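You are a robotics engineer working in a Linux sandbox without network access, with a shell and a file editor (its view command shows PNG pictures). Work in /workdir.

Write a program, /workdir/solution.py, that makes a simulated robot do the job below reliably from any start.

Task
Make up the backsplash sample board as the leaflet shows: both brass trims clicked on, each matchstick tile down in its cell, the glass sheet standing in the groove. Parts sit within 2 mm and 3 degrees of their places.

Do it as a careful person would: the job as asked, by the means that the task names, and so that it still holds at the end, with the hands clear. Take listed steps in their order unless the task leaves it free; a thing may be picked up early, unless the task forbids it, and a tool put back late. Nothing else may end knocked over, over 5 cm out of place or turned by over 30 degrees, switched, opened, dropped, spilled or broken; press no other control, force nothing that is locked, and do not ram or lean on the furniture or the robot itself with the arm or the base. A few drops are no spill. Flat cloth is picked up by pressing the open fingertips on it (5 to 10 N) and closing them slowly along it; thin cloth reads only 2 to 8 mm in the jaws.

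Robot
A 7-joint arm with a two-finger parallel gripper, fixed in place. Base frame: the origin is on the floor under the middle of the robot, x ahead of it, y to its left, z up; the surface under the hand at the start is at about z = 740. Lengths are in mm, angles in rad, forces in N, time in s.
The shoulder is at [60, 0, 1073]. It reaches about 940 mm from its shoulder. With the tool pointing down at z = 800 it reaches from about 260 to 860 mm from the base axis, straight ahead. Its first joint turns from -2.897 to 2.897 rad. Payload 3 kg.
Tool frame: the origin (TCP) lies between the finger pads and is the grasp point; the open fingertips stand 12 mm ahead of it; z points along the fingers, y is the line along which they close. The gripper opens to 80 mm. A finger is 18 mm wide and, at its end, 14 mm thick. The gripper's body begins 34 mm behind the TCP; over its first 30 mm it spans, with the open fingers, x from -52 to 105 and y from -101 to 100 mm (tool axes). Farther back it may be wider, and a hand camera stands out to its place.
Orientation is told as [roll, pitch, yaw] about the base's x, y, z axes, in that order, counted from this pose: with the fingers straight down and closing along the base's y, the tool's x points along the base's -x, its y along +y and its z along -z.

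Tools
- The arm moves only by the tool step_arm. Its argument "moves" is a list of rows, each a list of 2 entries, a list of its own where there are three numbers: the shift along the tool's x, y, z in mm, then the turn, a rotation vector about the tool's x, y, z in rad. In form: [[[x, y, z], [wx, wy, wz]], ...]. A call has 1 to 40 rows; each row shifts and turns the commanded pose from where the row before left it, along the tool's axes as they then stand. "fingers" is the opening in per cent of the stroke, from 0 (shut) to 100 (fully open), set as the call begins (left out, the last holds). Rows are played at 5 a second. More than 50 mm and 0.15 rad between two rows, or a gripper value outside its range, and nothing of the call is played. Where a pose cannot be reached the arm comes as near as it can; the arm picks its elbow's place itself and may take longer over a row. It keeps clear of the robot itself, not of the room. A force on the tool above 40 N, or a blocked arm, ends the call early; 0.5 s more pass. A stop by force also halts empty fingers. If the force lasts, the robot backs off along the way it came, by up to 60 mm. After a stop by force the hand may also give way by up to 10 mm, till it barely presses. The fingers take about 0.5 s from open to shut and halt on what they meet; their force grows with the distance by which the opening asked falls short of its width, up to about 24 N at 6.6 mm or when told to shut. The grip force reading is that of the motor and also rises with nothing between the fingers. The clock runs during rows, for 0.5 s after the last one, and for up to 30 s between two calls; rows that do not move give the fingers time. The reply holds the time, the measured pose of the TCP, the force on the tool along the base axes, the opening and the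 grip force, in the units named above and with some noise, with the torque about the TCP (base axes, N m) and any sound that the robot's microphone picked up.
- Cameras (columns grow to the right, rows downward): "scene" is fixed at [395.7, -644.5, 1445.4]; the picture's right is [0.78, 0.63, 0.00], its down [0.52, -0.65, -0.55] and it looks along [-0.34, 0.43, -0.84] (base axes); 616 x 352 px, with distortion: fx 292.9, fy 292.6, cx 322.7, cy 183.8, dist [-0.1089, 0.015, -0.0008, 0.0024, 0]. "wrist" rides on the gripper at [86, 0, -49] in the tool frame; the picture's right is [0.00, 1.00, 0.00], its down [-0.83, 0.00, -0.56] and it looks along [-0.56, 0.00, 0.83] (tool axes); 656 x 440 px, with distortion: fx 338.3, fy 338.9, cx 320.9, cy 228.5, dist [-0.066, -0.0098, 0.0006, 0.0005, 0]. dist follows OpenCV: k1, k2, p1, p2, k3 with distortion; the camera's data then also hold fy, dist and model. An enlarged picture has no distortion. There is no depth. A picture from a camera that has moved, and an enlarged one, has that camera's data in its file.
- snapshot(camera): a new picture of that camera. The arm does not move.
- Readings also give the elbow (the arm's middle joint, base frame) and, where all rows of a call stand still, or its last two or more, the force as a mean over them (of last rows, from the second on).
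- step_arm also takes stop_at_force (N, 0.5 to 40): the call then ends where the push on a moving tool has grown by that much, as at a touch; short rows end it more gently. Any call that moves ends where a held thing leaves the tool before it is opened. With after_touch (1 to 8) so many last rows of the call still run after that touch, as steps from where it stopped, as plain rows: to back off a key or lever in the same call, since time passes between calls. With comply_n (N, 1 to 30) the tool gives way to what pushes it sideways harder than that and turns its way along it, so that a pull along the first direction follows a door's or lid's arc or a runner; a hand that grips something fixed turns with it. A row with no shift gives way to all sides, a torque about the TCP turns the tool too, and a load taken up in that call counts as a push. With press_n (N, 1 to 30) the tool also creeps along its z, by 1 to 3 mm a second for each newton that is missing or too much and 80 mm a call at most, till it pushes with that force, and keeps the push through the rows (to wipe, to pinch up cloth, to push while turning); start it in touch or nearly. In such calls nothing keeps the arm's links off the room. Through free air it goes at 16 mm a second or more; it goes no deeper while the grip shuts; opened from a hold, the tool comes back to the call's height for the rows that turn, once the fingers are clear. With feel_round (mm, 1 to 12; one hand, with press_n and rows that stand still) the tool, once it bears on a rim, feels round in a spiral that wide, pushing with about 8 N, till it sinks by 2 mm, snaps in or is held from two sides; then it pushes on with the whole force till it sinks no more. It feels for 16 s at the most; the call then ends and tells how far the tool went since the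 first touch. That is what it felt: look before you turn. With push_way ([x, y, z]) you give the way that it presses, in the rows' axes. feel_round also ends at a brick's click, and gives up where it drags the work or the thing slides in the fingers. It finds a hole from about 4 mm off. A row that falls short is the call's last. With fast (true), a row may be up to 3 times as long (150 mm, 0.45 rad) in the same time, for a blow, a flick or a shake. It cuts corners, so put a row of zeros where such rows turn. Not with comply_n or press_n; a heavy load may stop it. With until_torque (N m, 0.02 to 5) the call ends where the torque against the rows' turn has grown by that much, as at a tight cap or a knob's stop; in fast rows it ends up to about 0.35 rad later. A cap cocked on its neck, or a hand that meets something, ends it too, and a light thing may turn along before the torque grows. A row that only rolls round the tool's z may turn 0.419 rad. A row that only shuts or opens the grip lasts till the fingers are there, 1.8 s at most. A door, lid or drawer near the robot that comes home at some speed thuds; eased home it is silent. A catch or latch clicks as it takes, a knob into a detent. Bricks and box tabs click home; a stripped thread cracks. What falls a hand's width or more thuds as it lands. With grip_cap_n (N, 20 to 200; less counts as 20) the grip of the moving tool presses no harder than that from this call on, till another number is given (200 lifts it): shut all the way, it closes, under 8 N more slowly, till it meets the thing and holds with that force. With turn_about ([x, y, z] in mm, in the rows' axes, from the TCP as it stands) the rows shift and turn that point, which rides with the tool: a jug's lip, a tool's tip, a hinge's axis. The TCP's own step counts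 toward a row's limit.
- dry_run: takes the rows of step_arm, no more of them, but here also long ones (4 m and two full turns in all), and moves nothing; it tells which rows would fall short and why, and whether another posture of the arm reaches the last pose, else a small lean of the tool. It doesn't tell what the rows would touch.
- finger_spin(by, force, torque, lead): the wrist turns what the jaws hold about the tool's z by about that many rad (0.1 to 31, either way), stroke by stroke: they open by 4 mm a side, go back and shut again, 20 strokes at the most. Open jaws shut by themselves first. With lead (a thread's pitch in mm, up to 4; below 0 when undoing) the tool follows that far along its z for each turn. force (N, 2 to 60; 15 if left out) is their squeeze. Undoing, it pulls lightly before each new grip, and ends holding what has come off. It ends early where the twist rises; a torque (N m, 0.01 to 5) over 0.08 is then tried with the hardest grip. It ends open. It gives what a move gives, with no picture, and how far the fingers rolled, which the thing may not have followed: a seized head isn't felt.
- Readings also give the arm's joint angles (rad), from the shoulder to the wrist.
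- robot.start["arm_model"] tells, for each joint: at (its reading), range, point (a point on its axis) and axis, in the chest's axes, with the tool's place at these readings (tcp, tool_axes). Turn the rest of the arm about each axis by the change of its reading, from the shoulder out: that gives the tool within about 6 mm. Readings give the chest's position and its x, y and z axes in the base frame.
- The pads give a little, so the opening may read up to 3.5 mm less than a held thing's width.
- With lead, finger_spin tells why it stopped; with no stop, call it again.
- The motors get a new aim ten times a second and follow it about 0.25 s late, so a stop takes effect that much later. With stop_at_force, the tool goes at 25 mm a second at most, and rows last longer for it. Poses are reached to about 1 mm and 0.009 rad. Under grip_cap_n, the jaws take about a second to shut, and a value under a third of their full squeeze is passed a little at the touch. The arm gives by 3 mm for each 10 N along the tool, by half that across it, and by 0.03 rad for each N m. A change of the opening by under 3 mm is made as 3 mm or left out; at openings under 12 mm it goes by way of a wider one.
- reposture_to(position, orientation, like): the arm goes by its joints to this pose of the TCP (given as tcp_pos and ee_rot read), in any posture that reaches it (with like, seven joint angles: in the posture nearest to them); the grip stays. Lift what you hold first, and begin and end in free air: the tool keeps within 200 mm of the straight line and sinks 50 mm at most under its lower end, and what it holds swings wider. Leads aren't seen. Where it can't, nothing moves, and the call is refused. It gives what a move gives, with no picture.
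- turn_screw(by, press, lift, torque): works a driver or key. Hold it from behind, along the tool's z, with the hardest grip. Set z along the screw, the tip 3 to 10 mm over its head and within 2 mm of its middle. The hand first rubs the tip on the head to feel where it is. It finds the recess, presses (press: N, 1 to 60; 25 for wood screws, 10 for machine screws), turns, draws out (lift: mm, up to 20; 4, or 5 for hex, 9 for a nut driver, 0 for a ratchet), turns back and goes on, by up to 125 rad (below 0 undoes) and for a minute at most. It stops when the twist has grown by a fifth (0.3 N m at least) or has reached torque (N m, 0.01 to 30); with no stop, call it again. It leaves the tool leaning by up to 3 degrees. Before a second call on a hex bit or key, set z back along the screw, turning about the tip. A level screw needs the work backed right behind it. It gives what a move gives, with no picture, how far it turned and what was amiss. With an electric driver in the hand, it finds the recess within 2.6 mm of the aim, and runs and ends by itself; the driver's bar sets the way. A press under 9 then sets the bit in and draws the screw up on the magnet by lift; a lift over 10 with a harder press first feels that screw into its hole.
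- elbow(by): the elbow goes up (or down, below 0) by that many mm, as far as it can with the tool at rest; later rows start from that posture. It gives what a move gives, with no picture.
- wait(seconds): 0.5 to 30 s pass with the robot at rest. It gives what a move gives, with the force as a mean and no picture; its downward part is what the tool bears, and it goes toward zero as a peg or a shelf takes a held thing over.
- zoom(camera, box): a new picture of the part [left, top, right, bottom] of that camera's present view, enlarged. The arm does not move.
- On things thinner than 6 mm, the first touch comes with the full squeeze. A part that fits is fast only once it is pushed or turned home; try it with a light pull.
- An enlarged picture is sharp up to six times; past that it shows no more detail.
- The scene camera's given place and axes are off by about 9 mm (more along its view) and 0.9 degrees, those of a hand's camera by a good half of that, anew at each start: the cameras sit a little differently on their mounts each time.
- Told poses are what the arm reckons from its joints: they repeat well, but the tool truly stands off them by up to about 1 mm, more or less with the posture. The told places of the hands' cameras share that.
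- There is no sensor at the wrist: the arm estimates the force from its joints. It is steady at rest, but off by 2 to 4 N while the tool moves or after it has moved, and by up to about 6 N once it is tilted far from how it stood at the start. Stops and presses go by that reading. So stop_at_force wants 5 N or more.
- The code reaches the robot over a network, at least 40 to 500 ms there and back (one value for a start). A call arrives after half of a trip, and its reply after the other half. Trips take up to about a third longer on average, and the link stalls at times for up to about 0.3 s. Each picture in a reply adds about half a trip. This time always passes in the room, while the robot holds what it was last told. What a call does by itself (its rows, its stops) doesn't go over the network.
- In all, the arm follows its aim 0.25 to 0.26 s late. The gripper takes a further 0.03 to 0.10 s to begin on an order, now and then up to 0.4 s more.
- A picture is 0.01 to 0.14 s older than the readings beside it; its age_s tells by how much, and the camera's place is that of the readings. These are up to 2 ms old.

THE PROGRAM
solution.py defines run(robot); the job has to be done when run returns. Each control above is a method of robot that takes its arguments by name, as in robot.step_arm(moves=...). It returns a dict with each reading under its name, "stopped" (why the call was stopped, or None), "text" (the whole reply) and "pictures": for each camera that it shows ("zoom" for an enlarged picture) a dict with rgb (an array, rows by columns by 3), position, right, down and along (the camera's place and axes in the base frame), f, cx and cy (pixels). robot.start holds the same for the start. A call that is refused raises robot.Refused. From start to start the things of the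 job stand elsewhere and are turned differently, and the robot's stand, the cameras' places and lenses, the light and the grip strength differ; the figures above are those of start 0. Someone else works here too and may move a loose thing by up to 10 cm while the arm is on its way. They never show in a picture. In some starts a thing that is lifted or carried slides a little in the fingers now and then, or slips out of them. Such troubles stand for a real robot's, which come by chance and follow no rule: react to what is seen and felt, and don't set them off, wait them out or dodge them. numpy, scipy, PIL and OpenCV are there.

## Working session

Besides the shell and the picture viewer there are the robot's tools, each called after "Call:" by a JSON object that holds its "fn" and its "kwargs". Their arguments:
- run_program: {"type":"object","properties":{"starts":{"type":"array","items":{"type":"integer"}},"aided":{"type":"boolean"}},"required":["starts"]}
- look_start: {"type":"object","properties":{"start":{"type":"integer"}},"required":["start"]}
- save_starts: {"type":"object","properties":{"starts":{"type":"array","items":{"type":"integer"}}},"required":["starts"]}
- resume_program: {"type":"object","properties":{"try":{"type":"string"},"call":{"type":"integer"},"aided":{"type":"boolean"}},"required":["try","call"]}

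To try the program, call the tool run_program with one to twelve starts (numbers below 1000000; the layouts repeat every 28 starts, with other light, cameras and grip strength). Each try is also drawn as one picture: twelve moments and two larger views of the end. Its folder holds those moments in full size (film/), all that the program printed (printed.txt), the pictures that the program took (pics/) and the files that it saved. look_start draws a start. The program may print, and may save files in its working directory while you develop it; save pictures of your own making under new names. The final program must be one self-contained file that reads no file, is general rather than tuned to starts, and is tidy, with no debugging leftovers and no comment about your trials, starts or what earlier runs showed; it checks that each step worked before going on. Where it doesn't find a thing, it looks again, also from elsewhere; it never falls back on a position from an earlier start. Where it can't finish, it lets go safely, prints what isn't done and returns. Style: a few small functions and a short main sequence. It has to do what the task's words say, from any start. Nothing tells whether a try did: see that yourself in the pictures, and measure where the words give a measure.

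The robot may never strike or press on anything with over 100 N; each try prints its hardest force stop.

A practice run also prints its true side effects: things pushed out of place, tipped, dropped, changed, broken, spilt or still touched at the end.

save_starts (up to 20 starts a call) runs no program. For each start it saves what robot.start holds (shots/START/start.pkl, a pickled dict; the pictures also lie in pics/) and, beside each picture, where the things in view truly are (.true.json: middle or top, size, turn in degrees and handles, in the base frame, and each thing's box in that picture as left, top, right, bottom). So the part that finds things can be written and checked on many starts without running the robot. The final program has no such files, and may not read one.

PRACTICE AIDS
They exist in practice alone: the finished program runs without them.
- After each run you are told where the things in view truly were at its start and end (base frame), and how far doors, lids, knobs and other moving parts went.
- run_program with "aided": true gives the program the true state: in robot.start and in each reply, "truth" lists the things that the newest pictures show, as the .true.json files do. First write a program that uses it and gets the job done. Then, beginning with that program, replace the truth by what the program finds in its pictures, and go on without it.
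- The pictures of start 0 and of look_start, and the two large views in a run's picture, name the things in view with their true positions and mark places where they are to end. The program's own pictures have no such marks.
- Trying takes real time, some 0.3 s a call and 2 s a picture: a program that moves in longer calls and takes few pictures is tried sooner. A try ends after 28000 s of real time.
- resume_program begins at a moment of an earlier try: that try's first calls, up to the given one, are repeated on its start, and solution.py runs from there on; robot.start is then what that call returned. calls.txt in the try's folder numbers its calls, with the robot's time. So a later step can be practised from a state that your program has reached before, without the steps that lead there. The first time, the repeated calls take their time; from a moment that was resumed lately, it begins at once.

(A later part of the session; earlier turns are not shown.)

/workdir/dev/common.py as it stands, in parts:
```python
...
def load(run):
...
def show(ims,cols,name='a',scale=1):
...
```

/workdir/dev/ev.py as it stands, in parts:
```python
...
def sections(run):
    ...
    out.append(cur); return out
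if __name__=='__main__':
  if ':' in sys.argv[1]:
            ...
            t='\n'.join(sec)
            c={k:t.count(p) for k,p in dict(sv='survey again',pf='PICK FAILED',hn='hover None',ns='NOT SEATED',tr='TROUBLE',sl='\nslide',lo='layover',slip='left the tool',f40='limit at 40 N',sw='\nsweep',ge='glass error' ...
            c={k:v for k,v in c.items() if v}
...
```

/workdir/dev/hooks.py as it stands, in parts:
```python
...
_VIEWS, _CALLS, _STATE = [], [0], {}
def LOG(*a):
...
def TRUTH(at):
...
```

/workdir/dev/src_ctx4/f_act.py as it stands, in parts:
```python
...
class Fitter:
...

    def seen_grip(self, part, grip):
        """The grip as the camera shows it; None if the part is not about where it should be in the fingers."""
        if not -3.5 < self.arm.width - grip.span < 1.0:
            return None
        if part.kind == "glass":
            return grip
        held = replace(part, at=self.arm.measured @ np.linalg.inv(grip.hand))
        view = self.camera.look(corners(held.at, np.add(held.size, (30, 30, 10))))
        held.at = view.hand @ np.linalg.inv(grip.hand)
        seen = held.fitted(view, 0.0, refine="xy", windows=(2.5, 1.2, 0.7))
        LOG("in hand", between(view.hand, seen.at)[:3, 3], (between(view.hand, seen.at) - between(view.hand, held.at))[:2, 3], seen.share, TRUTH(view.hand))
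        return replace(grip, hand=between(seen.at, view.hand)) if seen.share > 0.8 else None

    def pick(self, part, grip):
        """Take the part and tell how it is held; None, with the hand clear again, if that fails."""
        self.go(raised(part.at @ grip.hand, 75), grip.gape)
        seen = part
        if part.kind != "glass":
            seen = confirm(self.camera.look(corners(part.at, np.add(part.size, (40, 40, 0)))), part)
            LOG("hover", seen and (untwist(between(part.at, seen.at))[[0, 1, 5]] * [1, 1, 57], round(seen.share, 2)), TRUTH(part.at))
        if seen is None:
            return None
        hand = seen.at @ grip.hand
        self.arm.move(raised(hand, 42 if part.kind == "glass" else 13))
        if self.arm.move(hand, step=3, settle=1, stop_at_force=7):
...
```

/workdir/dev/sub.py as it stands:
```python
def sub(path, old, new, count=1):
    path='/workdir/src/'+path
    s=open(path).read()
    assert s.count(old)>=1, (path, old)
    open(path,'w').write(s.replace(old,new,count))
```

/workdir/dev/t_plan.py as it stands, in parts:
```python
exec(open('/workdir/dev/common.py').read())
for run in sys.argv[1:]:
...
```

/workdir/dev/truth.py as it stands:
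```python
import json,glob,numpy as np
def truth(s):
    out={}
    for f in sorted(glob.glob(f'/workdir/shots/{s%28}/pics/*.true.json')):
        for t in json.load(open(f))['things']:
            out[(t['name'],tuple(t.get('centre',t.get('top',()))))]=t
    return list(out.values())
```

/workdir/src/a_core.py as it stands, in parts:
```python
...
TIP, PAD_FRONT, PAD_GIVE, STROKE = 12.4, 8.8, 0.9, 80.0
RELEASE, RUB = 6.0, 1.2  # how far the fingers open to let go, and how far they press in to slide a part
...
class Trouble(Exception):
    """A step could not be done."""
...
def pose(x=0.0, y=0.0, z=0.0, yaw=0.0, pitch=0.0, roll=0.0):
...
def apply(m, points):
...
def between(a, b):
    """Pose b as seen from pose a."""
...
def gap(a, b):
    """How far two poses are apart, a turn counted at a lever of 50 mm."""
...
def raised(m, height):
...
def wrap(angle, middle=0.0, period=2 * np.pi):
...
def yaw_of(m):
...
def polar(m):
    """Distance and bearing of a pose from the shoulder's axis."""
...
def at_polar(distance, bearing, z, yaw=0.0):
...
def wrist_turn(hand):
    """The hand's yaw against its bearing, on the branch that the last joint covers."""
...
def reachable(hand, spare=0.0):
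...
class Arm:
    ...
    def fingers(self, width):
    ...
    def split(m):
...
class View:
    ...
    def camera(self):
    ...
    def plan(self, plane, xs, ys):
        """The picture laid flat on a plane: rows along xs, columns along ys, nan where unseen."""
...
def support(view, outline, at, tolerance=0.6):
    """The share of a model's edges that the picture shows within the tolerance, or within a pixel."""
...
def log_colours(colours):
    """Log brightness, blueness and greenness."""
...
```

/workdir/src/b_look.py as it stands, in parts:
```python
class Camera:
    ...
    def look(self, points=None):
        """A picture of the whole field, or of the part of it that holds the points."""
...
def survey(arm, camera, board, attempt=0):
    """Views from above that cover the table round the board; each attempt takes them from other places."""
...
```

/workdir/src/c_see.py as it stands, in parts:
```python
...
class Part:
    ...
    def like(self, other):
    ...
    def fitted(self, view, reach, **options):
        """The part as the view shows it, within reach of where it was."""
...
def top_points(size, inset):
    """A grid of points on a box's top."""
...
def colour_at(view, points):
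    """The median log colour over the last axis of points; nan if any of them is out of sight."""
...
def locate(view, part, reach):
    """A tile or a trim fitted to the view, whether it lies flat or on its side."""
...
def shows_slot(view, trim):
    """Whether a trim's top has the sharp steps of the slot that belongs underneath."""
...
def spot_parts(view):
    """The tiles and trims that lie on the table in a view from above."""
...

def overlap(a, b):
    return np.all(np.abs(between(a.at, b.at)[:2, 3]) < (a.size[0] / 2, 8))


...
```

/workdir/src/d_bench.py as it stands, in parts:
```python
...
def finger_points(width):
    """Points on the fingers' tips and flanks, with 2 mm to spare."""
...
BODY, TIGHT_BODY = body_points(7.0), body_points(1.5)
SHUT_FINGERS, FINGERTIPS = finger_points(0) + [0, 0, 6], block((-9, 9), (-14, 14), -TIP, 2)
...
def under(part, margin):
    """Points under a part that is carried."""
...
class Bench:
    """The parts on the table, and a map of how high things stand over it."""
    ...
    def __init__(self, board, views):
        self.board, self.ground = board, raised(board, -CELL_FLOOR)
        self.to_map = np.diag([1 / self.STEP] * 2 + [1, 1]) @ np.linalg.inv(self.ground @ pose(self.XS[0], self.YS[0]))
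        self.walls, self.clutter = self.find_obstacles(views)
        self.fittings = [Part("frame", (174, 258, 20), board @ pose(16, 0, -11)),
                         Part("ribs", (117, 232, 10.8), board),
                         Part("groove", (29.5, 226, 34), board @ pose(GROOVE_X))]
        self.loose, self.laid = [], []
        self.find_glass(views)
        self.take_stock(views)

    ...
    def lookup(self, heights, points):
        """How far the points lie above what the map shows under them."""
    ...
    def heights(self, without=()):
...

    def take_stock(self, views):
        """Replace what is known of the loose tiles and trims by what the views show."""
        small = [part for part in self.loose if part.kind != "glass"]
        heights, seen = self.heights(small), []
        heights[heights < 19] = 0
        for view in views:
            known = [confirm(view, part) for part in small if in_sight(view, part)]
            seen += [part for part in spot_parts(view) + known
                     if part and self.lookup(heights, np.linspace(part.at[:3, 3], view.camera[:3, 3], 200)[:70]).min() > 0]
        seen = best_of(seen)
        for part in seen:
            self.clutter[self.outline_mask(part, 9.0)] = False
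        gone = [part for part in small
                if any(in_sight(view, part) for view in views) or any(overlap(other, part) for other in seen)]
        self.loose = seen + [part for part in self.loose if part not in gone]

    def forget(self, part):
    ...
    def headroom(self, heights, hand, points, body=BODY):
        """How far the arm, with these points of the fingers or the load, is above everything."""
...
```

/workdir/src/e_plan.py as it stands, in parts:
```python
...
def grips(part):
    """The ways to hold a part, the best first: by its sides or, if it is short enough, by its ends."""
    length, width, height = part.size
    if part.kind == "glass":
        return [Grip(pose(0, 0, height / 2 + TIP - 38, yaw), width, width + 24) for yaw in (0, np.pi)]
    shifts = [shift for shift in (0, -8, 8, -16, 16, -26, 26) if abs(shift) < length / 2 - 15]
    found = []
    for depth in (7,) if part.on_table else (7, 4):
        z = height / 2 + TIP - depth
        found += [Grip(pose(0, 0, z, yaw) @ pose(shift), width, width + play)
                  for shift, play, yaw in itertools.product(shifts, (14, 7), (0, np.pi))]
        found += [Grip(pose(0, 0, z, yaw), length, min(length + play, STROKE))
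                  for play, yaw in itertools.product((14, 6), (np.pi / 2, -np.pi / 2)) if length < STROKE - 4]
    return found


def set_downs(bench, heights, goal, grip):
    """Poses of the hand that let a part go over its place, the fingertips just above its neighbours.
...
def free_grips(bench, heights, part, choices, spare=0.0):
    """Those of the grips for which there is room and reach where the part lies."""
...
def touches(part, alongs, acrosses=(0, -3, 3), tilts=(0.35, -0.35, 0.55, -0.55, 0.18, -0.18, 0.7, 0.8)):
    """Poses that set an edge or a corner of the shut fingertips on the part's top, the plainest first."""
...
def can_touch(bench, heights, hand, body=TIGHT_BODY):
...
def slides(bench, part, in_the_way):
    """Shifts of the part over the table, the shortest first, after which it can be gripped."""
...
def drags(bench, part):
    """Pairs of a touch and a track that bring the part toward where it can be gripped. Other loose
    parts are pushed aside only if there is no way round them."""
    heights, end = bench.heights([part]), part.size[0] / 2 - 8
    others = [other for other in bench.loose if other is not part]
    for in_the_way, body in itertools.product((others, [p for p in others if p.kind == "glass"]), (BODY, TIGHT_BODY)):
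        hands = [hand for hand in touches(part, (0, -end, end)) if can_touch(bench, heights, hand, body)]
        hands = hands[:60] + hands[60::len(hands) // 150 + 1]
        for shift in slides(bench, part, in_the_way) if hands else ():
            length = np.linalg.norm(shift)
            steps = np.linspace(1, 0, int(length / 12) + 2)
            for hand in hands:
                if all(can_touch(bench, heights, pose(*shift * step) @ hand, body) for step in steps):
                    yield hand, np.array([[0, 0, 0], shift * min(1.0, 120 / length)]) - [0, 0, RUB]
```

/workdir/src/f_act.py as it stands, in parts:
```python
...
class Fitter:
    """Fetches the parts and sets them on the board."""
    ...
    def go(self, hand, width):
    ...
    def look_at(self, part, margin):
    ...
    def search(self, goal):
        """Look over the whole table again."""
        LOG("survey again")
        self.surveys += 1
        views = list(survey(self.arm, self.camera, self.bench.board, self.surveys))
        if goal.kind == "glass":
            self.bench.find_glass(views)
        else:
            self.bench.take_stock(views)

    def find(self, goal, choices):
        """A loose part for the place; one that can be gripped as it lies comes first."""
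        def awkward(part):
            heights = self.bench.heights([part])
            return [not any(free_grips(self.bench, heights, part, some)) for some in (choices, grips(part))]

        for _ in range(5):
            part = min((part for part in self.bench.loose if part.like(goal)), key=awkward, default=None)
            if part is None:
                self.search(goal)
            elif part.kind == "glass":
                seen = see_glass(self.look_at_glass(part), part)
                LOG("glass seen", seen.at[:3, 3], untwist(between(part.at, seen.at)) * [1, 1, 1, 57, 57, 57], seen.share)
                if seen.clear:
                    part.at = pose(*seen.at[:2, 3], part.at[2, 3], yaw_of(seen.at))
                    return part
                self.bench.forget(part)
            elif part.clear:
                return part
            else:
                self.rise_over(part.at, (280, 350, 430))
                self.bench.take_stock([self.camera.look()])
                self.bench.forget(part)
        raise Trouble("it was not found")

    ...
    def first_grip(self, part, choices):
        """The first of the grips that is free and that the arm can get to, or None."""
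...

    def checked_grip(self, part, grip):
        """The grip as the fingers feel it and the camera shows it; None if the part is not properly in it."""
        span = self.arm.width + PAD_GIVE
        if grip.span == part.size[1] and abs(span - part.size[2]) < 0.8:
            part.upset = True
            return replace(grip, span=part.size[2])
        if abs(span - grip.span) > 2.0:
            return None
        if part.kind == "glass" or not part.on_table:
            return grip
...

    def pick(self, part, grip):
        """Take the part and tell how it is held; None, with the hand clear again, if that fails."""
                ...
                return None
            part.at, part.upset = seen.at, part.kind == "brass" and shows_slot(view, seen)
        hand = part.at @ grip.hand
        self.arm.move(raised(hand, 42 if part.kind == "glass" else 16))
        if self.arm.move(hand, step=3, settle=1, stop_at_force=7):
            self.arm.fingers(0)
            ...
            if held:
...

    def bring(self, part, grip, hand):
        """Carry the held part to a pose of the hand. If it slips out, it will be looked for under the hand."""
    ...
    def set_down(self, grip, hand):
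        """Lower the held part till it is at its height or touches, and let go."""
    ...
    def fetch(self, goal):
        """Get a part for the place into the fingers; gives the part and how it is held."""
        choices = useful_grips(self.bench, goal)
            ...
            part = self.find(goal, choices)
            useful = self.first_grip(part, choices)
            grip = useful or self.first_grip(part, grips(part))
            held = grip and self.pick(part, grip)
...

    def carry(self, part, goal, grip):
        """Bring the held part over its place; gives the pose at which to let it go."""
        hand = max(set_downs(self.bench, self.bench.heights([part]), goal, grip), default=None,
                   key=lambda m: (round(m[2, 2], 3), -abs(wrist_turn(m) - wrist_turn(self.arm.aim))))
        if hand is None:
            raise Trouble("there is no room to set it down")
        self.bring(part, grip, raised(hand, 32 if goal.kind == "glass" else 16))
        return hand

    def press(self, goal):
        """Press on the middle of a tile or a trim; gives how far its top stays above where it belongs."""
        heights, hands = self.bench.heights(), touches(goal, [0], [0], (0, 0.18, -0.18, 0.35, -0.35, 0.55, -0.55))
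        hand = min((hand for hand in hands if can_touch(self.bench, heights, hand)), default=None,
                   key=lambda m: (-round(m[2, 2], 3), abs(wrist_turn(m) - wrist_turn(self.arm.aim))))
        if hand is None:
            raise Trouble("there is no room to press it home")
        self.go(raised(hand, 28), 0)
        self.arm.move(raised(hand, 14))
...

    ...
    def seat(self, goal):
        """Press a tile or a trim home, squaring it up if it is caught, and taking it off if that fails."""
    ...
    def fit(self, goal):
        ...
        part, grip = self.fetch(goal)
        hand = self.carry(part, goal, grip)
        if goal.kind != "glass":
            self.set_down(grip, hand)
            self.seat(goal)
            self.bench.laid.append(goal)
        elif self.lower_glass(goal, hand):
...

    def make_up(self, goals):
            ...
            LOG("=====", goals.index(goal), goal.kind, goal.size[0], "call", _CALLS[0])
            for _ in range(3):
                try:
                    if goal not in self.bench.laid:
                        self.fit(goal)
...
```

View /workdir/v/a.png

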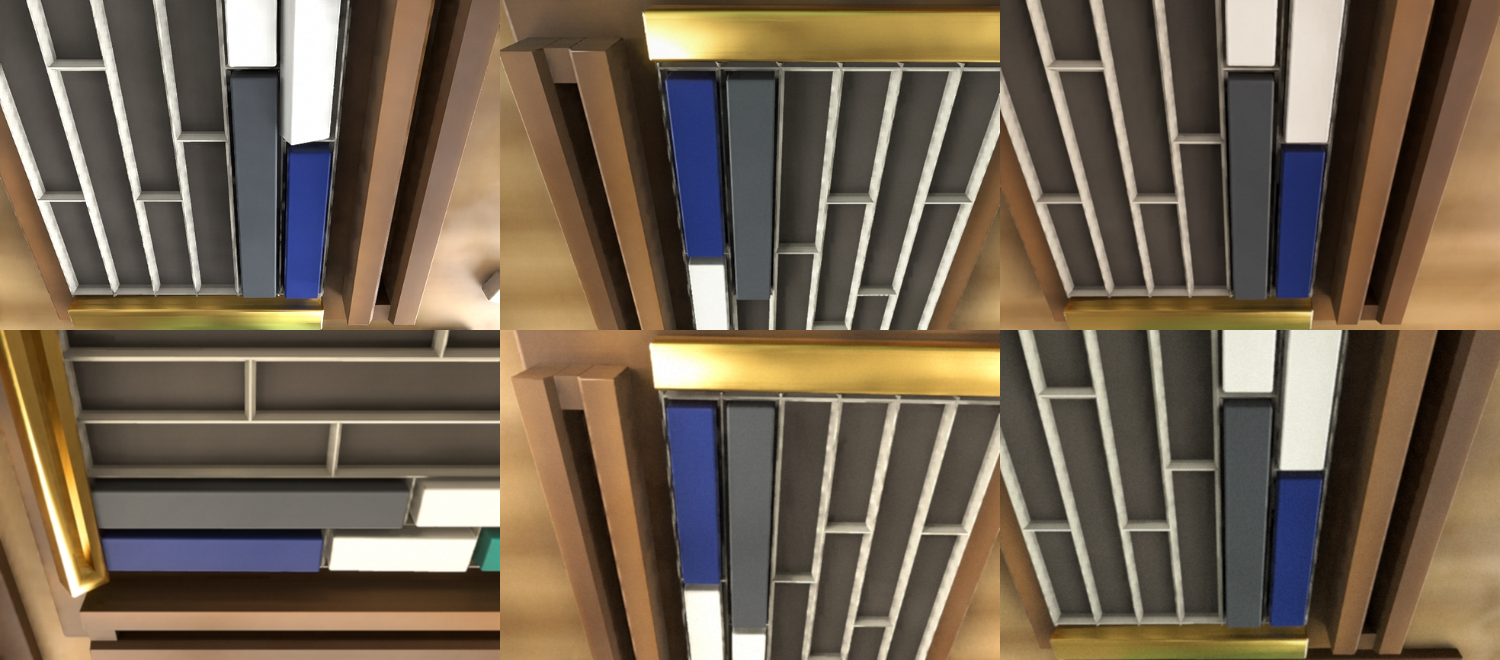

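```bash
cd /workdir && python dev/t_plan.py 025_start17; python dev/ev.py 025_start17:11 12 | cut -c1-200; cat > dev/t_map.py <<'E'
exec(open('/workdir/dev/common.py').read())
def draw(b,name='a',extra=()):
    h=b.heights(); im=cv2.applyColorMap(np.clip((h+5)*2.4,0,255).astype(np.uint8),cv2.COLORMAP_JET)
    for r in (800,):
        pts=np.array([at_polar(r,a,740)[:3,3] for a in np.arange(-1.4,1.4,.02)]); q=apply(b.to_map,pts)[:,1::-1]
        cv2.polylines(im,[q.astype(np.int32)],False,(255,255,255))
    for p in b.loose:
        q=apply(b.to_map,p.at[:3,3]); cv2.putText(im,p.kind[0]+str(int(p.size[0])),(int(q[1]),int(q[0])),0,0.35,(255,255,255))
    return im[::-1,::-1]
if __name__=='__main__' and len(sys.argv)>1:
    views,board=load(sys.argv[1]); b=Bench(board,views.survey())
    im=draw(b); ims=[cv2.resize(im[:,:,::-1],(656,440))]+[cv2.resize(v.rgb,(656,440)) for v in views.survey()[3:6]]
    show(ims,2)
    for p in b.loose: print(p.kind,p.size[0],p.at[:2,3],round(np.degrees(yaw_of(p.at))),round(polar(p.at)[0]))
E
python dev/t_map.py 025_start17
```

```text
025_start17 4:blue74 r811 d40 t0.35; 11:white74 r824 NONE; 15:white48 r500 d24 t0.35; 16:grey100 r823 d48 t0.35
025_start17 ===== 11 white 74.0 call 353
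NO STROKE 0
survey again
v65 v66 v6..9 v70 v71 NO STROKE 0
survey again
v72 v73 v7..6 v77 v78 NO STROKE 0
survey again
v79 v80 v8..3 v84 v85 NO STROKE 0
reposture [0.735, -0.227, 0.035, 2.468, 0.014, 0.897, -0.01] [-0.11 -0.18 -0.56 0. -0. 0. ] None
survey again
v86 v87 v8..0 v91 v92 NO STROKE 0
reposture [0.763, -0.225, 0.014, 2.464, -0.003, 0.902, 0.007] [ 0.13 0.74 -0.18 -0.01 0. -0. ] None
brass 114.5 [306.28 650.37] -7 695
blue 100.0 [748.24 160.77] 44 707
white 100.0 [667.28 186.45] -91 635
grey 100.0 [ 40.73 524.08] -28 524
teal 100.0 [ 50.23 637.2 ] 51 637
white 74.0 [150.85 696.82] 27 703
teal 74.0 [452.34 656.84] -89 765
blue 48.0 [351.62 292.91] -62 413
teal 48.0 [299.52 536.56] 14 588
grey 100.0 [859.45 197.22] 38 823
brass 114.5 [260.56 352.99] -75 406
grey 74.0 [250.63 745.66] -39 770
blue 74.0 [407.71 732.54] 18 811
white 74.0 [750.73 448.59] -76 824
teal 74.0 [674.81 474.8 ] 52 777
white 48.0 [520.13 196.77] -52 500
blue 48.0 [176.07 423.2 ] 17 439
white 48.0 [775.12 287.47] 70 771
glass 200.0 [636.9  309.03] 48 654
```

View /workdir/v/a.png

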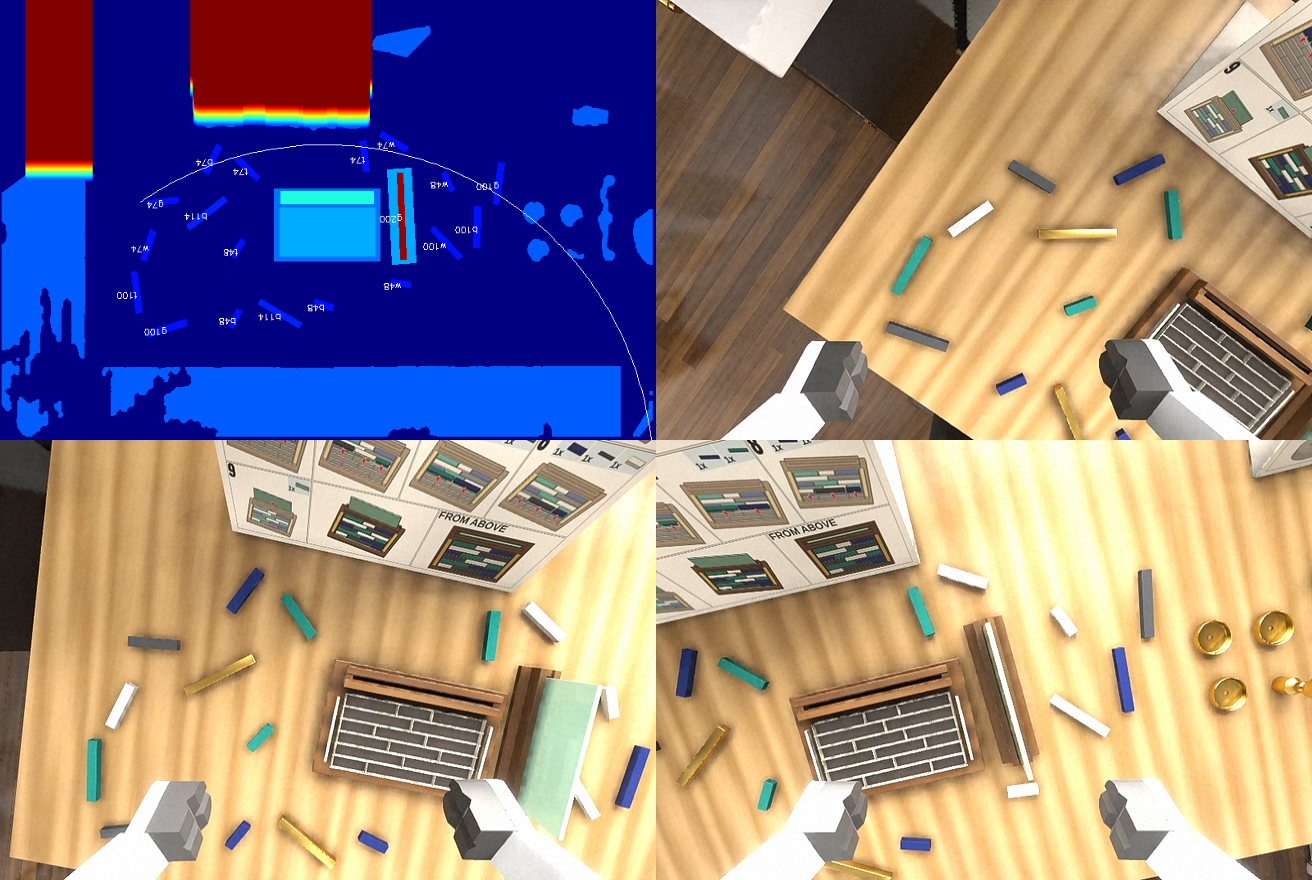

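```bash
cd /workdir && cat > dev/t_17.py <<'E'
exec(open('/workdir/dev/common.py').read())
views,board=load('025_start17'); b=Bench(board,views.survey())
part=[p for p in b.loose if p.kind=='white' and polar(p.at)[0]>820][0]
b.loose=[p for p in b.loose if not (p.kind=='teal' and p.size[0]==74)]
heights,end=b.heights([part]),part.size[0]/2-8
for body in (BODY,TIGHT_BODY):
    hands=[h for h in touches(part,(0,-end,end)) if can_touch(b,heights,h,body)]
    print(len(hands),[(round(np.arccos(h[2,2]),2),round(wrist_turn(h),1),round(b.headroom(heights,h,SHUT_FINGERS,body))) for h in hands[::len(hands)//12+1]])
others=[p for p in b.loose if p is not part]
for w in (others,[p for p in others if p.kind=='glass']):
    S=list(slides(b,part,w)); print(len(S),[s[:2].round() for s in S[:12]])
    for s in S[:12]:
        best=max((next((k for k,st in enumerate(np.linspace(0,1,21)) if not can_touch(b,heights,pose(*s*st)@h)),21)) for h in hands[::5])
        print(s[:2].round(),best)
E
python dev/t_17.py
```

```text
5 [(np.float64(0.18), np.float64(3.1), 4), (np.float64(0.18), np.float64(3.2), 8), (np.float64(0.28), np.float64(3.2), 5), (np.float64(0.28), np.float64(1.2), 2), (np.float64(0.59), np.float64(2.8), 3)]
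22 [(np.float64(0.18), np.float64(3.1), 10), (np.float64(0.18), np.float64(3.2), 10), (np.float64(0.41), np.float64(-0.3), 3), (np.float64(0.41), np.float64(-0.0), 9), (np.float64(0.28), np.float64(3.2), 17), (np.float64(0.28), np.float64(1.2), 10), (np.float64(0.59), np.float64(2.8), 8), (np.float64(0.41), np.float64(2.8), 3), (np.float64(0.41), np.float64(3.1), 16), (np.float64(0.59), np.float64(1.2), 4), (np.float64(0.28), np.float64(3.2), 17)]
7 [array([-138.,   40.]), array([-147.,   40.]), array([-162.,   46.]), array([-173.,  100.]), array([-185.,  111.]), array([-194.,  112.]), array([-206.,  123.])]
[-138.   40.] 2
[-147.   40.] 2
[-162.   46.] 2
[-173.  100.] 5
[-185.  111.] 4
[-194.  112.] 4
[-206.  123.] 4
7 [array([-138.,   40.]), array([-147.,   40.]), array([-162.,   46.]), array([-173.,  100.]), array([-185.,  111.]), array([-194.,  112.]), array([-206.,  123.])]
[-138.   40.] 2
[-147.   40.] 2
[-162.   46.] 2
[-173.  100.] 5
[-185.  111.] 4
[-194.  112.] 4
[-206.  123.] 4
```

```bash
cd /workdir && python - <<'E'
exec(open('/workdir/dev/sub.py').read())
sub('e_plan.py','''    """Pairs of a touch and a track that bring the part toward where it can be gripped. Other loose
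    parts are pushed aside only if there is no way round them."""
    heights, end = bench.heights([part]), part.size[0] / 2 - 8
    others = [other for other in bench.loose if other is not part]
    for in_the_way, body in itertools.product((others, [p for p in others if p.kind == "glass"]), (BODY, TIGHT_BODY)):
        hands = [hand for hand in touches(part, (0, -end, end)) if can_touch(bench, heights, hand, body)]
        hands = hands[:60] + hands[60::len(hands) // 150 + 1]
        for shift in slides(bench, part, in_the_way) if hands else ():
            length = np.linalg.norm(shift)
            steps = np.linspace(1, 0, int(length / 12) + 2)
            for hand in hands:
                if all(can_touch(bench, heights, pose(*shift * step) @ hand, body) for step in steps):
                    yield hand, np.array([[0, 0, 0], shift * min(1.0, 120 / length)]) - [0, 0, RUB]
''','''    """Pairs of a touch and a track that bring the part toward where it can be gripped. Other loose
    parts are pushed aside, or only a piece of the way is gone, if there is nothing better."""
    heights, end = bench.heights([part]), part.size[0] / 2 - 8
    others = [other for other in bench.loose if other is not part]
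    lanes = others, [other for other in others if other.kind == "glass"]
    for piece, in_the_way, body in itertools.product((400, 60, 30, 15), lanes, (BODY, TIGHT_BODY)):
        hands = [hand for hand in touches(part, (0, -end, end)) if can_touch(bench, heights, hand, body)]
        hands = hands[:60] + hands[60::len(hands) // 150 + 1]
        for shift in slides(bench, part, in_the_way) if hands else ():
            length = min(piece, np.linalg.norm(shift))
            way = shift / np.linalg.norm(shift)
            steps = np.linspace(length, 0, int(length / 12) + 2)
            for hand in hands:
                if all(can_touch(bench, heights, pose(*way * step) @ hand, body) for step in steps):
                    yield hand, np.outer([0, min(length, 120)], way) - [0, 0, RUB]
''')
E
cat > dev/t_17.py <<'E'
exec(open('/workdir/dev/common.py').read())
views,board=load('025_start17'); b=Bench(board,views.survey())
part=[p for p in b.loose if p.kind=='white' and polar(p.at)[0]>820][0]
b.loose=[p for p in b.loose if not (p.kind=='teal' and p.size[0]==74)]
for k in range(8):
    t=time.time()
    if any(free_grips(b,b.heights([part]),part,grips(part))): print('grip'); break
    d=next(drags(b,part),None)
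    if d is None: print('NONE'); break
    print(part.at[:2,3],d[1][-1],'tilt',np.arccos(d[0][2,2]).round(2),'turn',wrist_turn(d[0]).round(1),round(time.time()-t))
    part.at=pose(*d[1][-1][:2])@part.at
E
python dev/t_17.py
```

```text
[750.73 448.59] [-25.96  15.04  -1.2 ] tilt 0.18 turn 3.1 3
[724.77 463.64] [-115.39   32.93   -1.2 ] tilt 0.18 turn -0.0 1
grip
```

```bash
cd /workdir && cp -r src dev/src_ctx5 && python - <<'E'
exec(open('/workdir/dev/sub.py').read())
sub('c_see.py','''def overlap(a, b):''','''def spot_by_colour(view, plane, size, colour, known):
    """The pose of the patch on the board that is most like a part's top, the known parts aside."""
    xs, ys, taps = np.arange(-120.0, 150), np.arange(-180.0, 180), np.arange(-64.0, 65)
    distance = (log_colours(view.plan(plane, xs, ys)) - colour) / [0.45, 0.15, 0.15]
    likeness = np.nan_to_num(np.exp(-np.sum(distance ** 2, axis=2) / 2))

    def inside(at, size, margin, xs, ys):
        points = apply(np.linalg.inv(at), np.stack(np.meshgrid(xs, ys, [0.0], indexing="ij"), -1)[:, :, 0])
        return np.all(np.abs(points[..., :2]) < np.array(size[:2]) / 2 + margin, axis=2)

    for part in known:
        likeness[inside(between(plane, part.at), part.size, 2.0, xs, ys)] *= 0.3
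    best = 0.0, plane
    for yaw in np.arange(0, np.pi, np.pi / 60):
        core, body, halo = (inside(pose(yaw=yaw), size, margin, taps, taps) for margin in (-1.5, 1.5, 6.0))
        scores = cv2.filter2D(likeness, -1, core / core.sum() - (halo & ~body) / (halo & ~body).sum())
        row, column = np.unravel_index(np.argmax(scores), scores.shape)
        best = max(best, (scores[row, column], plane @ pose(xs[row], ys[column], 0, yaw)), key=lambda b: b[0])
    return best


def overlap(a, b):''')
sub('d_bench.py','''        self.loose, self.laid = [], []
''','''        self.loose, self.laid, self.colours = [], [], {}
''')
sub('d_bench.py','''    def take_stock(self, views):
        """Replace what is known of the loose tiles and trims by what the views show."""
''','''    def spot_fallen(self, view, wanted, heights):
        """A part like the wanted one that lies astray on the board, or None."""
        known = [part for part in self.laid if part.kind == wanted.kind]
        score, at = spot_by_colour(view, raised(self.board, 13), wanted.size, self.colours[wanted.kind], known)
        points = under(replace(wanted, at=at), -3.0)
        lengthwise, clearance = apply(np.linalg.inv(at), points)[:, 0], self.lookup(heights, points)
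        fall = np.mean([clearance[side * lengthwise > -3].min() for side in (1, -1)])
        seen = locate(view, replace(wanted, at=raised(at, -fall)), 6.0)
        LOG("fallen?", score, between(self.board, seen.at)[:3, 3], seen.share, TRUTH(seen.at))
        return seen if score > 0.35 and seen.clear and not seen.on_table else None

    def take_stock(self, views, wanted=None):
        """Replace what is known of the loose tiles and trims by what the views show. The wanted
        part is looked for on the board too, if its like has been in the hand."""
''')
sub('d_bench.py','''            seen += [part for part in spot_parts(view) + known
''','''            if wanted and wanted.kind in self.colours:
                known.append(self.spot_fallen(view, wanted, heights))
            seen += [part for part in spot_parts(view) + known
''')
sub('e_plan.py','''    for depth in (7,) if part.on_table else (7, 4):''','''    for depth in (7,) if part.on_table else (9, 7, 4):''')
sub('f_act.py','''        LOG("survey again")
        self.surveys += 1
''','''        LOG("survey again")
        self.surveys += 1
        if self.surveys > 4:
            raise Trouble("it was not found where it can be reached")
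''')
sub('f_act.py','''            self.bench.take_stock(views)

    def find(self, goal, choices):
        """A loose part for the place; one that can be gripped as it lies comes first."""
        def awkward(part):
            heights = self.bench.heights([part])
            return [not any(free_grips(self.bench, heights, part, some)) for some in (choices, grips(part))]

        for _ in range(5):
            part = min((part for part in self.bench.loose if part.like(goal)), key=awkward, default=None)
''','''            self.bench.take_stock(views, goal)

    def find(self, goal, choices):
        """A loose part for the place. One that is in doubt or astray on the board comes first, then
        one that can be gripped as it lies."""
        def rank(part):
            heights = self.bench.heights([part])
            awkward = [not any(free_grips(self.bench, heights, part, some)) for some in (choices, grips(part))]
            return [part.clear, part.on_table] + awkward

        for _ in range(8):
            part = min((part for part in self.bench.loose if part.like(goal)), key=rank, default=None)
''')
sub('f_act.py','''self.bench.take_stock([self.camera.look()])''','''self.bench.take_stock([self.camera.look()], goal)''')
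s=open('/workdir/src/f_act.py').read()
a=s.index('    def checked_grip'); b=s.index('    def pick(')
s=s[:a]+'''    def seen_grip(self, part, grip):
        """The grip as the camera shows it; None if the part does not show clearly between the fingers."""
        view = self.look_at(replace(part, at=self.arm.measured @ np.linalg.inv(grip.hand)), (30, 30, 10))
        held = replace(part, at=view.hand @ np.linalg.inv(grip.hand))
        seen = held.fitted(view, 0.0, refine="xy", windows=(2.5, 1.2, 0.7))
        seen = seen.fitted(view, 0.0, refine="xyz", windows=(1.2, 0.7, 0.5))
        shifted = max(support(view, seen.outline, pose(*view.hand[:3, 0] * shift) @ seen.at) for shift in (-3, 3))
        LOG("in hand", between(view.hand, seen.at)[:3, 3], (between(view.hand, seen.at) - between(view.hand, held.at))[:3, 3], seen.share, shifted, support(view, held.outline, held.at), TRUTH(view.hand))
        return replace(grip, hand=between(seen.at, view.hand)) if seen.share > max(0.55, shifted + 0.08) else None

    def checked_grip(self, part, grip):
        """The grip as the fingers feel it and the camera shows it; None if the part is not properly in it."""
        span = self.arm.width + PAD_GIVE
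        if grip.span == part.size[1] and abs(span - part.size[2]) < 0.8:
            part.upset = True
            return replace(grip, span=part.size[2])
        if abs(span - grip.span) > 2.0:
            return None
        if part.kind == "glass" or not part.on_table:
            return grip
        higher = (self.arm.measured - part.at @ grip.hand)[2, 3]
        return self.seen_grip(part, replace(grip, hand=raised(grip.hand, higher)))

'''+s[b:]
open('/workdir/src/f_act.py','w').write(s)
sub('f_act.py','''            part.at, part.upset = seen.at, part.kind == "brass" and shows_slot(view, seen)
''','''            part.at, part.upset = seen.at, part.kind == "brass" and shows_slot(view, seen)
            if part.on_table:
                self.bench.colours[part.kind] = colour_at(view, apply(part.at, top_points(part.size, 3.0)))
''')
sub('f_act.py','''        """Get a part for the place into the fingers; gives the part and how it is held."""''',
'''        """Get a part for the place into the fingers; gives the part and how it is held, or no grip
        if it has fallen over its place."""''')
sub('f_act.py','''            useful = self.first_grip(part, choices)
''','''            if min(gap(part.at @ pose(yaw=turn), goal.at) for turn in (0, np.pi)) < 9:
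                self.bench.forget(part)
                return part, None
            useful = part.on_table and self.first_grip(part, choices)
''')
sub('f_act.py','''            useful = part.on_table and self''','''            useful = (part.on_table or part.kind == "glass") and self''')
s=open('/workdir/src/f_act.py').read()
a=s.index('    def carry('); b=s.index('    def press(')
s=s[:a]+'''    def carry(self, part, goal, grip):
        """Bring the held part over its place, allowing for a slide in the fingers on the way; gives
        the pose at which to let it go."""
        for _ in range(3):
            hand = max(set_downs(self.bench, self.bench.heights([part]), goal, grip), default=None,
                       key=lambda m: (round(m[2, 2], 3), -abs(wrist_turn(m) - wrist_turn(self.arm.aim))))
            if hand is None:
                raise Trouble("there is no room to set it down")
            self.bring(part, grip, raised(hand, 32 if goal.kind == "glass" else 16))
            seen = goal.kind != "glass" and self.seen_grip(part, grip)
            if not seen or gap(seen.hand, grip.hand) < 1.5:
                break
            LOG("SLID")
            grip = seen
        return hand

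'''+s[b:]
open('/workdir/src/f_act.py','w').write(s)
sub('f_act.py','''        hand = self.carry(part, goal, grip)
        if goal.kind != "glass":
            self.set_down(grip, hand)
            self.seat(goal)
''','''        hand = grip and self.carry(part, goal, grip)
        if goal.kind != "glass":
            if grip:
                self.set_down(grip, hand)
            self.seat(goal)
''')
sub('f_act.py','''            for _ in range(3):
                try:
                    if goal not in''','''            self.surveys = 0
            for _ in range(5):
                try:
                    if goal not in''')
E
cat > dev/exp10.py <<'E'

_bring=Fitter.bring; _mk=Fitter.make_up; _dropped=set()
def _carry_drop(self,part,goal,grip,_c=Fitter.carry):
    if id(goal) in _dropped or goal.kind in ('glass',) or (goal.kind=='brass' and not _TRIMS): return _c(self,part,goal,grip)
    _dropped.add(id(goal)); rng=_STATE.setdefault('rng',np.random.default_rng(int(self.bench.board[0,3]*10)))
    h=self.bench.heights([part])
    for _ in range(200):
        at=self.bench.board@pose(rng.uniform(-75,60),rng.uniform(-135,135),rng.uniform(35,55),np.pi/2+rng.normal(0,.5)+np.pi*rng.integers(2))
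        if rng.random()<.15: at=raised(goal.at,25)@pose(*rng.normal(0,4,2),0,np.pi*rng.integers(2))
        hand=at@grip.hand
        if reachable(hand,10) and self.bench.headroom(h,hand,finger_points(80))>10: break
    LOG('INJECT drop',between(self.bench.board,at)[:3,3],np.degrees(wrap(yaw_of(between(self.bench.board,at)),np.pi/2,np.pi)))
    tr=self.arm.travel
    def travel(path,**k):
        tr(path,**k); self.arm.fingers(grip.span+6); self.arm.fingers(0); self.arm.travel=tr
    self.arm.travel=travel
    self.bring(part,grip,hand)
    LOG('NOT DROPPED?')
    return _c(self,part,goal,grip)
Fitter.carry=_carry_drop
_TRIMS=False
E
sed -i "s/rp='reposture')/rp='reposture',SLID='SLID',inj='INJECT')/" dev/ev.py
dev/build.sh dev/exp10.py
```

```text
(no output)
```

Call:
{"fn": "run_program", "kwargs": {"starts": [2,6], "aided": true}}

```text
start 2: the program ran to its end; ended at 4619 s after 2497 calls; force stops 2, the hardest at 40 N; side effects: none; picture: runs/026_start2/film.png
truly, at the start (base frame, mm): medium matchstick tile middle [715.0, 136.0, 745.0], turned 120.0 degrees; short matchstick tile middle [475.0, -276.0, 745.0], turned -71.0 degrees; medium matchstick tile middle [428.0, 361.0, 745.0], turned 2.0 degrees; long matchstick tile middle [588.0, -339.0, 745.0], turned 96.0 degrees; long matchstick tile middle [677.0, 480.0, 745.0], turned 12.0 degrees; short matchstick tile middle [575.0, 428.0, 745.0], turned -22.0 degrees; medium matchstick tile middle [508.0, -406.0, 745.0], turned 130.0 degrees; medium matchstick tile middle [383.0, -208.0, 745.0], turned 94.0 degrees; medium matchstick tile middle [526.0, 367.0, 745.0], turned 172.0 degrees; medium matchstick tile middle [482.0, 483.0, 745.0], turned 167.0 degrees; short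 matchstick tile middle [392.0, 228.0, 745.0], turned 3.0 degrees; long matchstick tile middle [699.0, 276.0, 745.0], turned -57.0 degrees; long matchstick tile middle [735.0, -272.0, 745.0], turned 85.0 degrees; short matchstick tile middle [336.0, -53.0, 745.0], turned -125.0 degrees; long matchstick tile middle [678.0, -461.0, 745.0], turned -135.0 degrees; short matchstick tile middle [319.0, -361.0, 745.0], turned 145.0 degrees
truly, at the end (base frame, mm): medium matchstick tile middle [350.0, 106.0, 747.0], turned -74.0 degrees; short matchstick tile middle [519.0, -13.0, 769.0], turned -90.0 degrees; medium matchstick tile middle [580.0, -65.0, 766.0], turned 90.0 degrees; long matchstick tile middle [561.0, 52.0, 766.0], turned 90.0 degrees; long matchstick tile middle [484.0, 0.0, 766.0], turned 90.0 degrees; short matchstick tile middle [529.0, -53.0, 774.0], turned 83.0 degrees; medium matchstick tile middle [542.0, 13.0, 766.0], turned 90.0 degrees; medium matchstick tile middle [541.0, -67.0, 768.0], turned -91.0 degrees; medium matchstick tile middle [522.0, 65.0, 766.0], turned 90.0 degrees; medium matchstick tile middle [577.0, -87.0, 777.0], turned -92.0 degrees; short matchstick tile middle [561.0, -70.0, 776.0], turned 91.0 degrees; long matchstick tile middle [503.0, 52.0, 766.0], turned -90.0 degrees; long matchstick tile middle [503.0, -52.0, 766.0], turned 90.0 degrees; short matchstick tile middle [579.0, 0.0, 766.0], turned -90.0 degrees; long matchstick tile middle [561.0, -52.0, 766.0], turned -90.0 degrees; short matchstick tile middle [542.0, 78.0, 766.0], turned -90.0 degrees
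brass part: it did not go home
teal part: it slipped out of the fingers
teal part: it could not be picked up
teal part: it could not be picked up
teal part: it could not be picked up
teal part: it could not be picked up
white part: it slipped out of the fingers
blue part: it slipped out of the fingers
white part: it slipped out of the fingers
grey part: it slipped out of the fingers
blue part: it slipped out of the fingers
teal part: it slipped out of the fingers
white part: it slipped out of the fingers
grey part: it slipped out of the fingers
white part: it slipped out of the fingers
white part: it could not be picked up
white part: it could not be picked up
white part: it could not be picked up
white part: it could not be picked up
teal part: it slipped out of the fingers
teal part: it was not found where it can be reached
teal part: it was not found where it can be reached
teal part: it was not found where it can be reached
teal part: it was not found where it can be reached
teal part: it slipped out of the fingers
blue part: it slipped out of the fingers
white part: it slipped out of the fingers
white part: it could not be picked up
white part: it was not found where it can be reached
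white part: it was not found where it can be reached
white part: it was not found where it can be reached
grey part: it slipped out of the fingers
blue part: it slipped out of the fingers
blue part: it could not be picked up
blue part: it was not found where it can be reached
blue part: it was not found where it can be reached
blue part: it was not found where it can be reached
Not done: part 3 (teal), part 7 (grey), part 12 (white), part 13 (teal), part 16 (white), part 18 (blue)

start 6: the program ran to its end; ended at 6642 s after 3539 calls; force stops 2, the hardest at 40 N; side effects: none; picture: runs/026_start6/film.png
truly, at the start (base frame, mm): medium matchstick tile middle [712.0, 256.0, 745.0], turned -65.0 degrees; short matchstick tile middle [507.0, -480.0, 745.0], turned 113.0 degrees; medium matchstick tile middle [473.0, 369.0, 745.0], turned 53.0 degrees; long matchstick tile middle [349.0, -241.0, 745.0], turned -19.0 degrees; long matchstick tile middle [750.0, 340.0, 745.0], turned -21.0 degrees; short matchstick tile middle [716.0, -48.0, 745.0], turned 36.0 degrees; medium matchstick tile middle [717.0, -405.0, 745.0], turned 23.0 degrees; medium matchstick tile middle [633.0, -340.0, 745.0], turned -173.0 degrees; medium matchstick tile middle [512.0, 281.0, 745.0], turned -85.0 degrees; medium matchstick tile middle [709.0, 123.0, 745.0], turned -177.0 degrees; short matchstick tile middle [496.0, 188.0, 745.0], turned -16.0 degrees; long matchstick tile middle [631.0, 181.0, 745.0], turned 70.0 degrees; long matchstick tile middle [392.0, -103.0, 745.0], turned 144.0 degrees; short matchstick tile middle [718.0, -213.0, 745.0], turned 22.0 degrees; long matchstick tile middle [515.0, -349.0, 745.0], turned 163.0 degrees;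 short matchstick tile middle [431.0, -486.0, 745.0], turned 58.0 degrees
truly, at the end (base frame, mm): medium matchstick tile middle [542.0, -41.0, 766.0], turned -91.0 degrees; short matchstick tile middle [610.0, 93.0, 745.0], turned 176.0 degrees; medium matchstick tile middle [580.0, -120.0, 766.0], turned 90.0 degrees; long matchstick tile middle [562.0, -2.0, 766.0], turned 90.0 degrees; long matchstick tile middle [561.0, -106.0, 766.0], turned 90.0 degrees; short matchstick tile middle [487.0, 7.0, 771.0], turned 114.0 degrees; medium matchstick tile middle [580.0, 10.0, 766.0], turned 90.0 degrees; medium matchstick tile middle [542.0, -119.0, 766.0], turned 90.0 degrees; medium matchstick tile middle [523.0, 11.0, 766.0], turned -90.0 degrees; medium matchstick tile middle [523.0, -63.0, 769.0], turned 91.0 degrees; short matchstick tile middle [453.0, -153.0, 762.0], turned -163.0 degrees; long matchstick tile middle [491.0, -192.0, 772.0], turned 92.0 degrees; long matchstick tile middle [402.0, -124.0, 747.0], turned -102.0 degrees; short matchstick tile middle [718.0, -213.0, 745.0], turned 22.0 degrees; long matchstick tile middle [438.0, 51.0, 747.0], turned -75.0 degrees; short matchstick tile middle [542.0, 23.0, 766.0], turned 90.0 degrees
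teal part: it slipped out of the fingers
teal part: there is no room to set it down
white part: it slipped out of the fingers
white part: it could not be picked up
white part: it could not be picked up
white part: it could not be picked up
white part: it could not be picked up
blue part: it slipped out of the fingers
white part: it slipped out of the fingers
grey part: it slipped out of the fingers
blue part: it slipped out of the fingers
teal part: it slipped out of the fingers
white part: it slipped out of the fingers
grey part: it slipped out of the fingers
white part: the arm did not get where it was sent
white part: it slipped out of the fingers
white part: it did not go home
white part: it did not go home
teal part: it slipped out of the fingers
teal part: it was not found where it can be reached
teal part: it was not found where it can be reached
teal part: it was not found where it can be reached
teal part: it was not found where it can be reached
teal part: it slipped out of the fingers
teal part: it was not found where it can be reached
teal part: it was not found where it can be reached
teal part: it was not found where it can be reached
teal part: it was not found where it can be reached
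blue part: it slipped out of the fingers
blue part: it could not be picked up
blue part: it could not be picked up
blue part: it could not be picked up
blue part: it could not be picked up
white part: it could not be picked up
white part: it could not be picked up
white part: it could not be picked up
white part: it could not be picked up
white part: it could not be picked up
grey part: it slipped out of the fingers
grey part: it could not be picked up
grey part: it could not be picked up
grey part: it could not be picked up
grey part: it could not be picked up
blue part: it was not found where it can be reached
blue part: it was not found where it can be reached
blue part: it was not found where it can be reached
blue part: it was not found where it can be reached
blue part: it was not found where it can be reached
Not done: part 1 (brass), part 2 (brass), part 4 (white), part 5 (blue), part 13 (teal), part 14 (teal), part 15 (blue), part 16 (white), part 17 (grey), part 18 (blue)
```

```bash
cd /workdir; python dev/ev.py runs/026_start2 runs/026_start6; for r in 026_start2 026_start6; do python - $r <<'E'
import sys,re
sys.path.insert(0,'/workdir/dev')
from ev import sections
for sec in sections(sys.argv[1])[1:]:
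    k=[i for i,l in enumerate(sec) if l.startswith('INJECT')]
    if not k: continue
    f=[(i,l) for i,l in enumerate(sec) if l.startswith('fallen?')]
    v=[l.split()[1] for l in sec[k[0]:] if l.startswith('  view')][0]
    print(sec[0][6:20],'v'+v,re.sub(r'\s+',' ',f[0][1])[:130] if f else None)
E
done
```

```text
026_start2 0:ns4,tr,lo,sw12,rp 2:pf56,tr5,rp10,inj 3:tr,lo,rp,inj 4:tr,lo,rp,inj 5:tr,lo,inj 6:tr,rp,inj 7:tr,inj 8:tr,inj 9:ns4,tr,sw12,inj 10:sv,tr,sl,lo2,up,rp,inj 11:sv2,pf53,hn2,tr5,f40,rp,inj 12:sv8,tr5,rp3,inj 13:sv,tr,lo,inj 14:tr,inj 15:sv7,pf6,tr5,rp2,inj 16:tr,lo,inj 17:sv7,pf10,tr5,sl2,f40,rp4,inj 18:ge2
026_start6 1:rp 2:tr2,inj 3:tr5,sl56,inj 4:tr,SLID,inj 5:tr,inj 6:ns,tr,sw4,inj 7:tr,rp,inj 8:sv,pf,tr,sl,lo,f40,up,inj 9:ns,tr,sw4,rp,inj 10:pf,tr,sl,lo,up,inj 11:sv,pf10,ns12,tr4,lo5,f402,sw36,rp2,inj 12:sv8,tr5,rp,inj 13:sv8,tr5,rp,inj 14:hn56,tr5,inj 15:pf67,tr5,sl3 16:pf55,hn,tr5,sl2,rp,inj 17:sv9,tr5,rp 18:ge2
2 teal 74.0 ca v37 fallen? 0.0 [ 48.39 115.99 16.3 ] 0.57 | true long m [133.1 148.9 -32.3] yaw -62 tilt 0
3 white 48.0 c v207 fallen? 0.91 [ -8.12 -50.11 7.4 ] 0.64 | true short [ 2.2 -0.8 2.6] yaw -0 tilt 0
4 blue 74.0 ca v216 fallen? 0.82 [-98.32 93.06 -19. ] 1.0 | true medium [ 0.8 -1.5 3. ] yaw 0 tilt 180
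5 white 100.0  v226 fallen? 0.94 [-30.72 20.76 7.4 ] 0.6 | true long m [ 1.6 -1.3 2.6] yaw 1 tilt 0
6 grey 100.0 c v235 fallen? 0.25 [ 25.52 -51.11 7.4 ] 0.95 | true medium [-13. -21.9 -2.4] yaw 0 tilt 180
7 blue 48.0 ca v242 fallen? 0.61 [ -71.87 -129.31 1. ] 0.88 | true short [ 0.4 -0.8 4. ] yaw -0 tilt 0
8 teal 74.0 ca v249 fallen? 0.42 [ 9.45 12.24 7.4 ] 0.97 | true medium [ 1.5 -0.7 -2.4] yaw 0 tilt 0
9 white 74.0 c v253 fallen? 0.82 [ 12.12 -68.14 9.7 ] 1.0 | true medium [0.9 0.6 0.3] yaw -0 tilt 22
10 grey 74.0 c v264 fallen? 0.72 [10.97 6.11 12. ] 0.55 | true medium [ 1.7 -4.2 5. ] yaw -0 tilt 90
11 white 74.0  v282 fallen? 0.8 [ 33.36 -86.98 12.8 ] 0.35 | true medium [ 1.1 -2. 6.2] yaw -0 tilt 57
12 teal 48.0 c v408 fallen? 0.11 [ 25.45 -68.36 12. ] 0.75 | true short [ 0.2 -1. 3. ] yaw 0 tilt 0
13 teal 100.0  v439 fallen? 0.46 [ 54.69 101.46 10.5 ] 0.82 | true long m [1.5 0.2 5.5] yaw 1 tilt 169
14 blue 100.0  v455 fallen? 0.31 [-106.81 22.25 -19. ] 1.0 | true long m [ 1. -1.9 3. ] yaw -0 tilt 180
15 white 48.0  v462 fallen? 0.88 [ 43.09 -74.48 12. ] 0.77 | true medium [-11.7 0.4 4. ] yaw -1 tilt 2
16 grey 100.0  v505 fallen? 0.58 [-14.69 70.17 12.8 ] 0.72 | true long m [ 2.4 -0.6 3.2] yaw 0 tilt 1
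17 blue 48.0 c v523 fallen? 0.64 [ -69.44 -128.01 1. ] 1.0 | true short [0.3 1.9 4. ] yaw 1 tilt 0
2 teal 74.0 ca v26 fallen? 0.23 [-109.35 -22.24 -19. ] 0.5 | true medium [-40.5 0.8 3. ] yaw -2 tilt 180
3 white 48.0 c v35 fallen? 0.95 [155.31 172.5 -19. ] 0.73 | true medium [20.5 0.4 3. ] yaw 0 tilt 0
4 blue 74.0 ca v93 fallen? 0.4 [-111.59 -75.43 -19. ] 0.5 | true long m [-38.3 8.8 3. ] yaw -12 tilt 0
5 white 100.0  v101 fallen? 0.55 [135.62 171.03 -19. ] 0.52 | true medium [40.2 0.3 3. ] yaw -1 tilt 0
6 grey 100.0 c v108 fallen? 0.73 [ 28.13 -58.92 7.4 ] 0.8 | true long m [2.3 0.5 0.6] yaw 1 tilt 3
7 blue 48.0 ca v114 fallen? 0.51 [-115.95 -63.02 -19. ] 0.45 | true long m [-28.6 11.9 3. ] yaw -39 tilt 0
8 teal 74.0 ca v121 fallen? 0.22 [ 80.9 172.48 -19. ] 0.64 | true short [-33.2 17.9 3. ] yaw -87 tilt 0
9 white 74.0 c v139 fallen? 0.59 [ 44.23 131.12 1. ] 0.55 | true short [ 17.1 8.5 -17. ] yaw -4 tilt 0
10 grey 74.0 c v148 fallen? 0.75 [-111.43 107.48 -19. ] 1.0 | true medium [ 0.5 -0.4 5. ] yaw 1 tilt 90
11 white 74.0  v189 fallen? 0.5 [ 51.89 -113.14 16.3 ] 0.95 | true medium [ 1.1 48.8 -11.3] yaw 84 tilt 0
12 teal 48.0 c v230 fallen? 0.07 [-68.28 -98.72 4.2 ] 1.0 | true short [0.1 0.8 2.8] yaw 0 tilt 18
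13 teal 100.0  v261 fallen? 0.36 [ -43.48 -134.63 7.3 ] 0.55 | true long m [-7.9 2.7 3.7] yaw -1 tilt 93
14 blue 100.0  v292 fallen? 0.06 [ 44.54 -75.54 12.8 ] 0.75 | true medium [ 6. -3.1 -7.8] yaw 1 tilt 0
16 grey 100.0  v611 fallen? 0.2 [ 4.37 -101.57 13.6 ] 0.83 | true medium [ 5.1 32.9 -8.6] yaw -90 tilt 0
```

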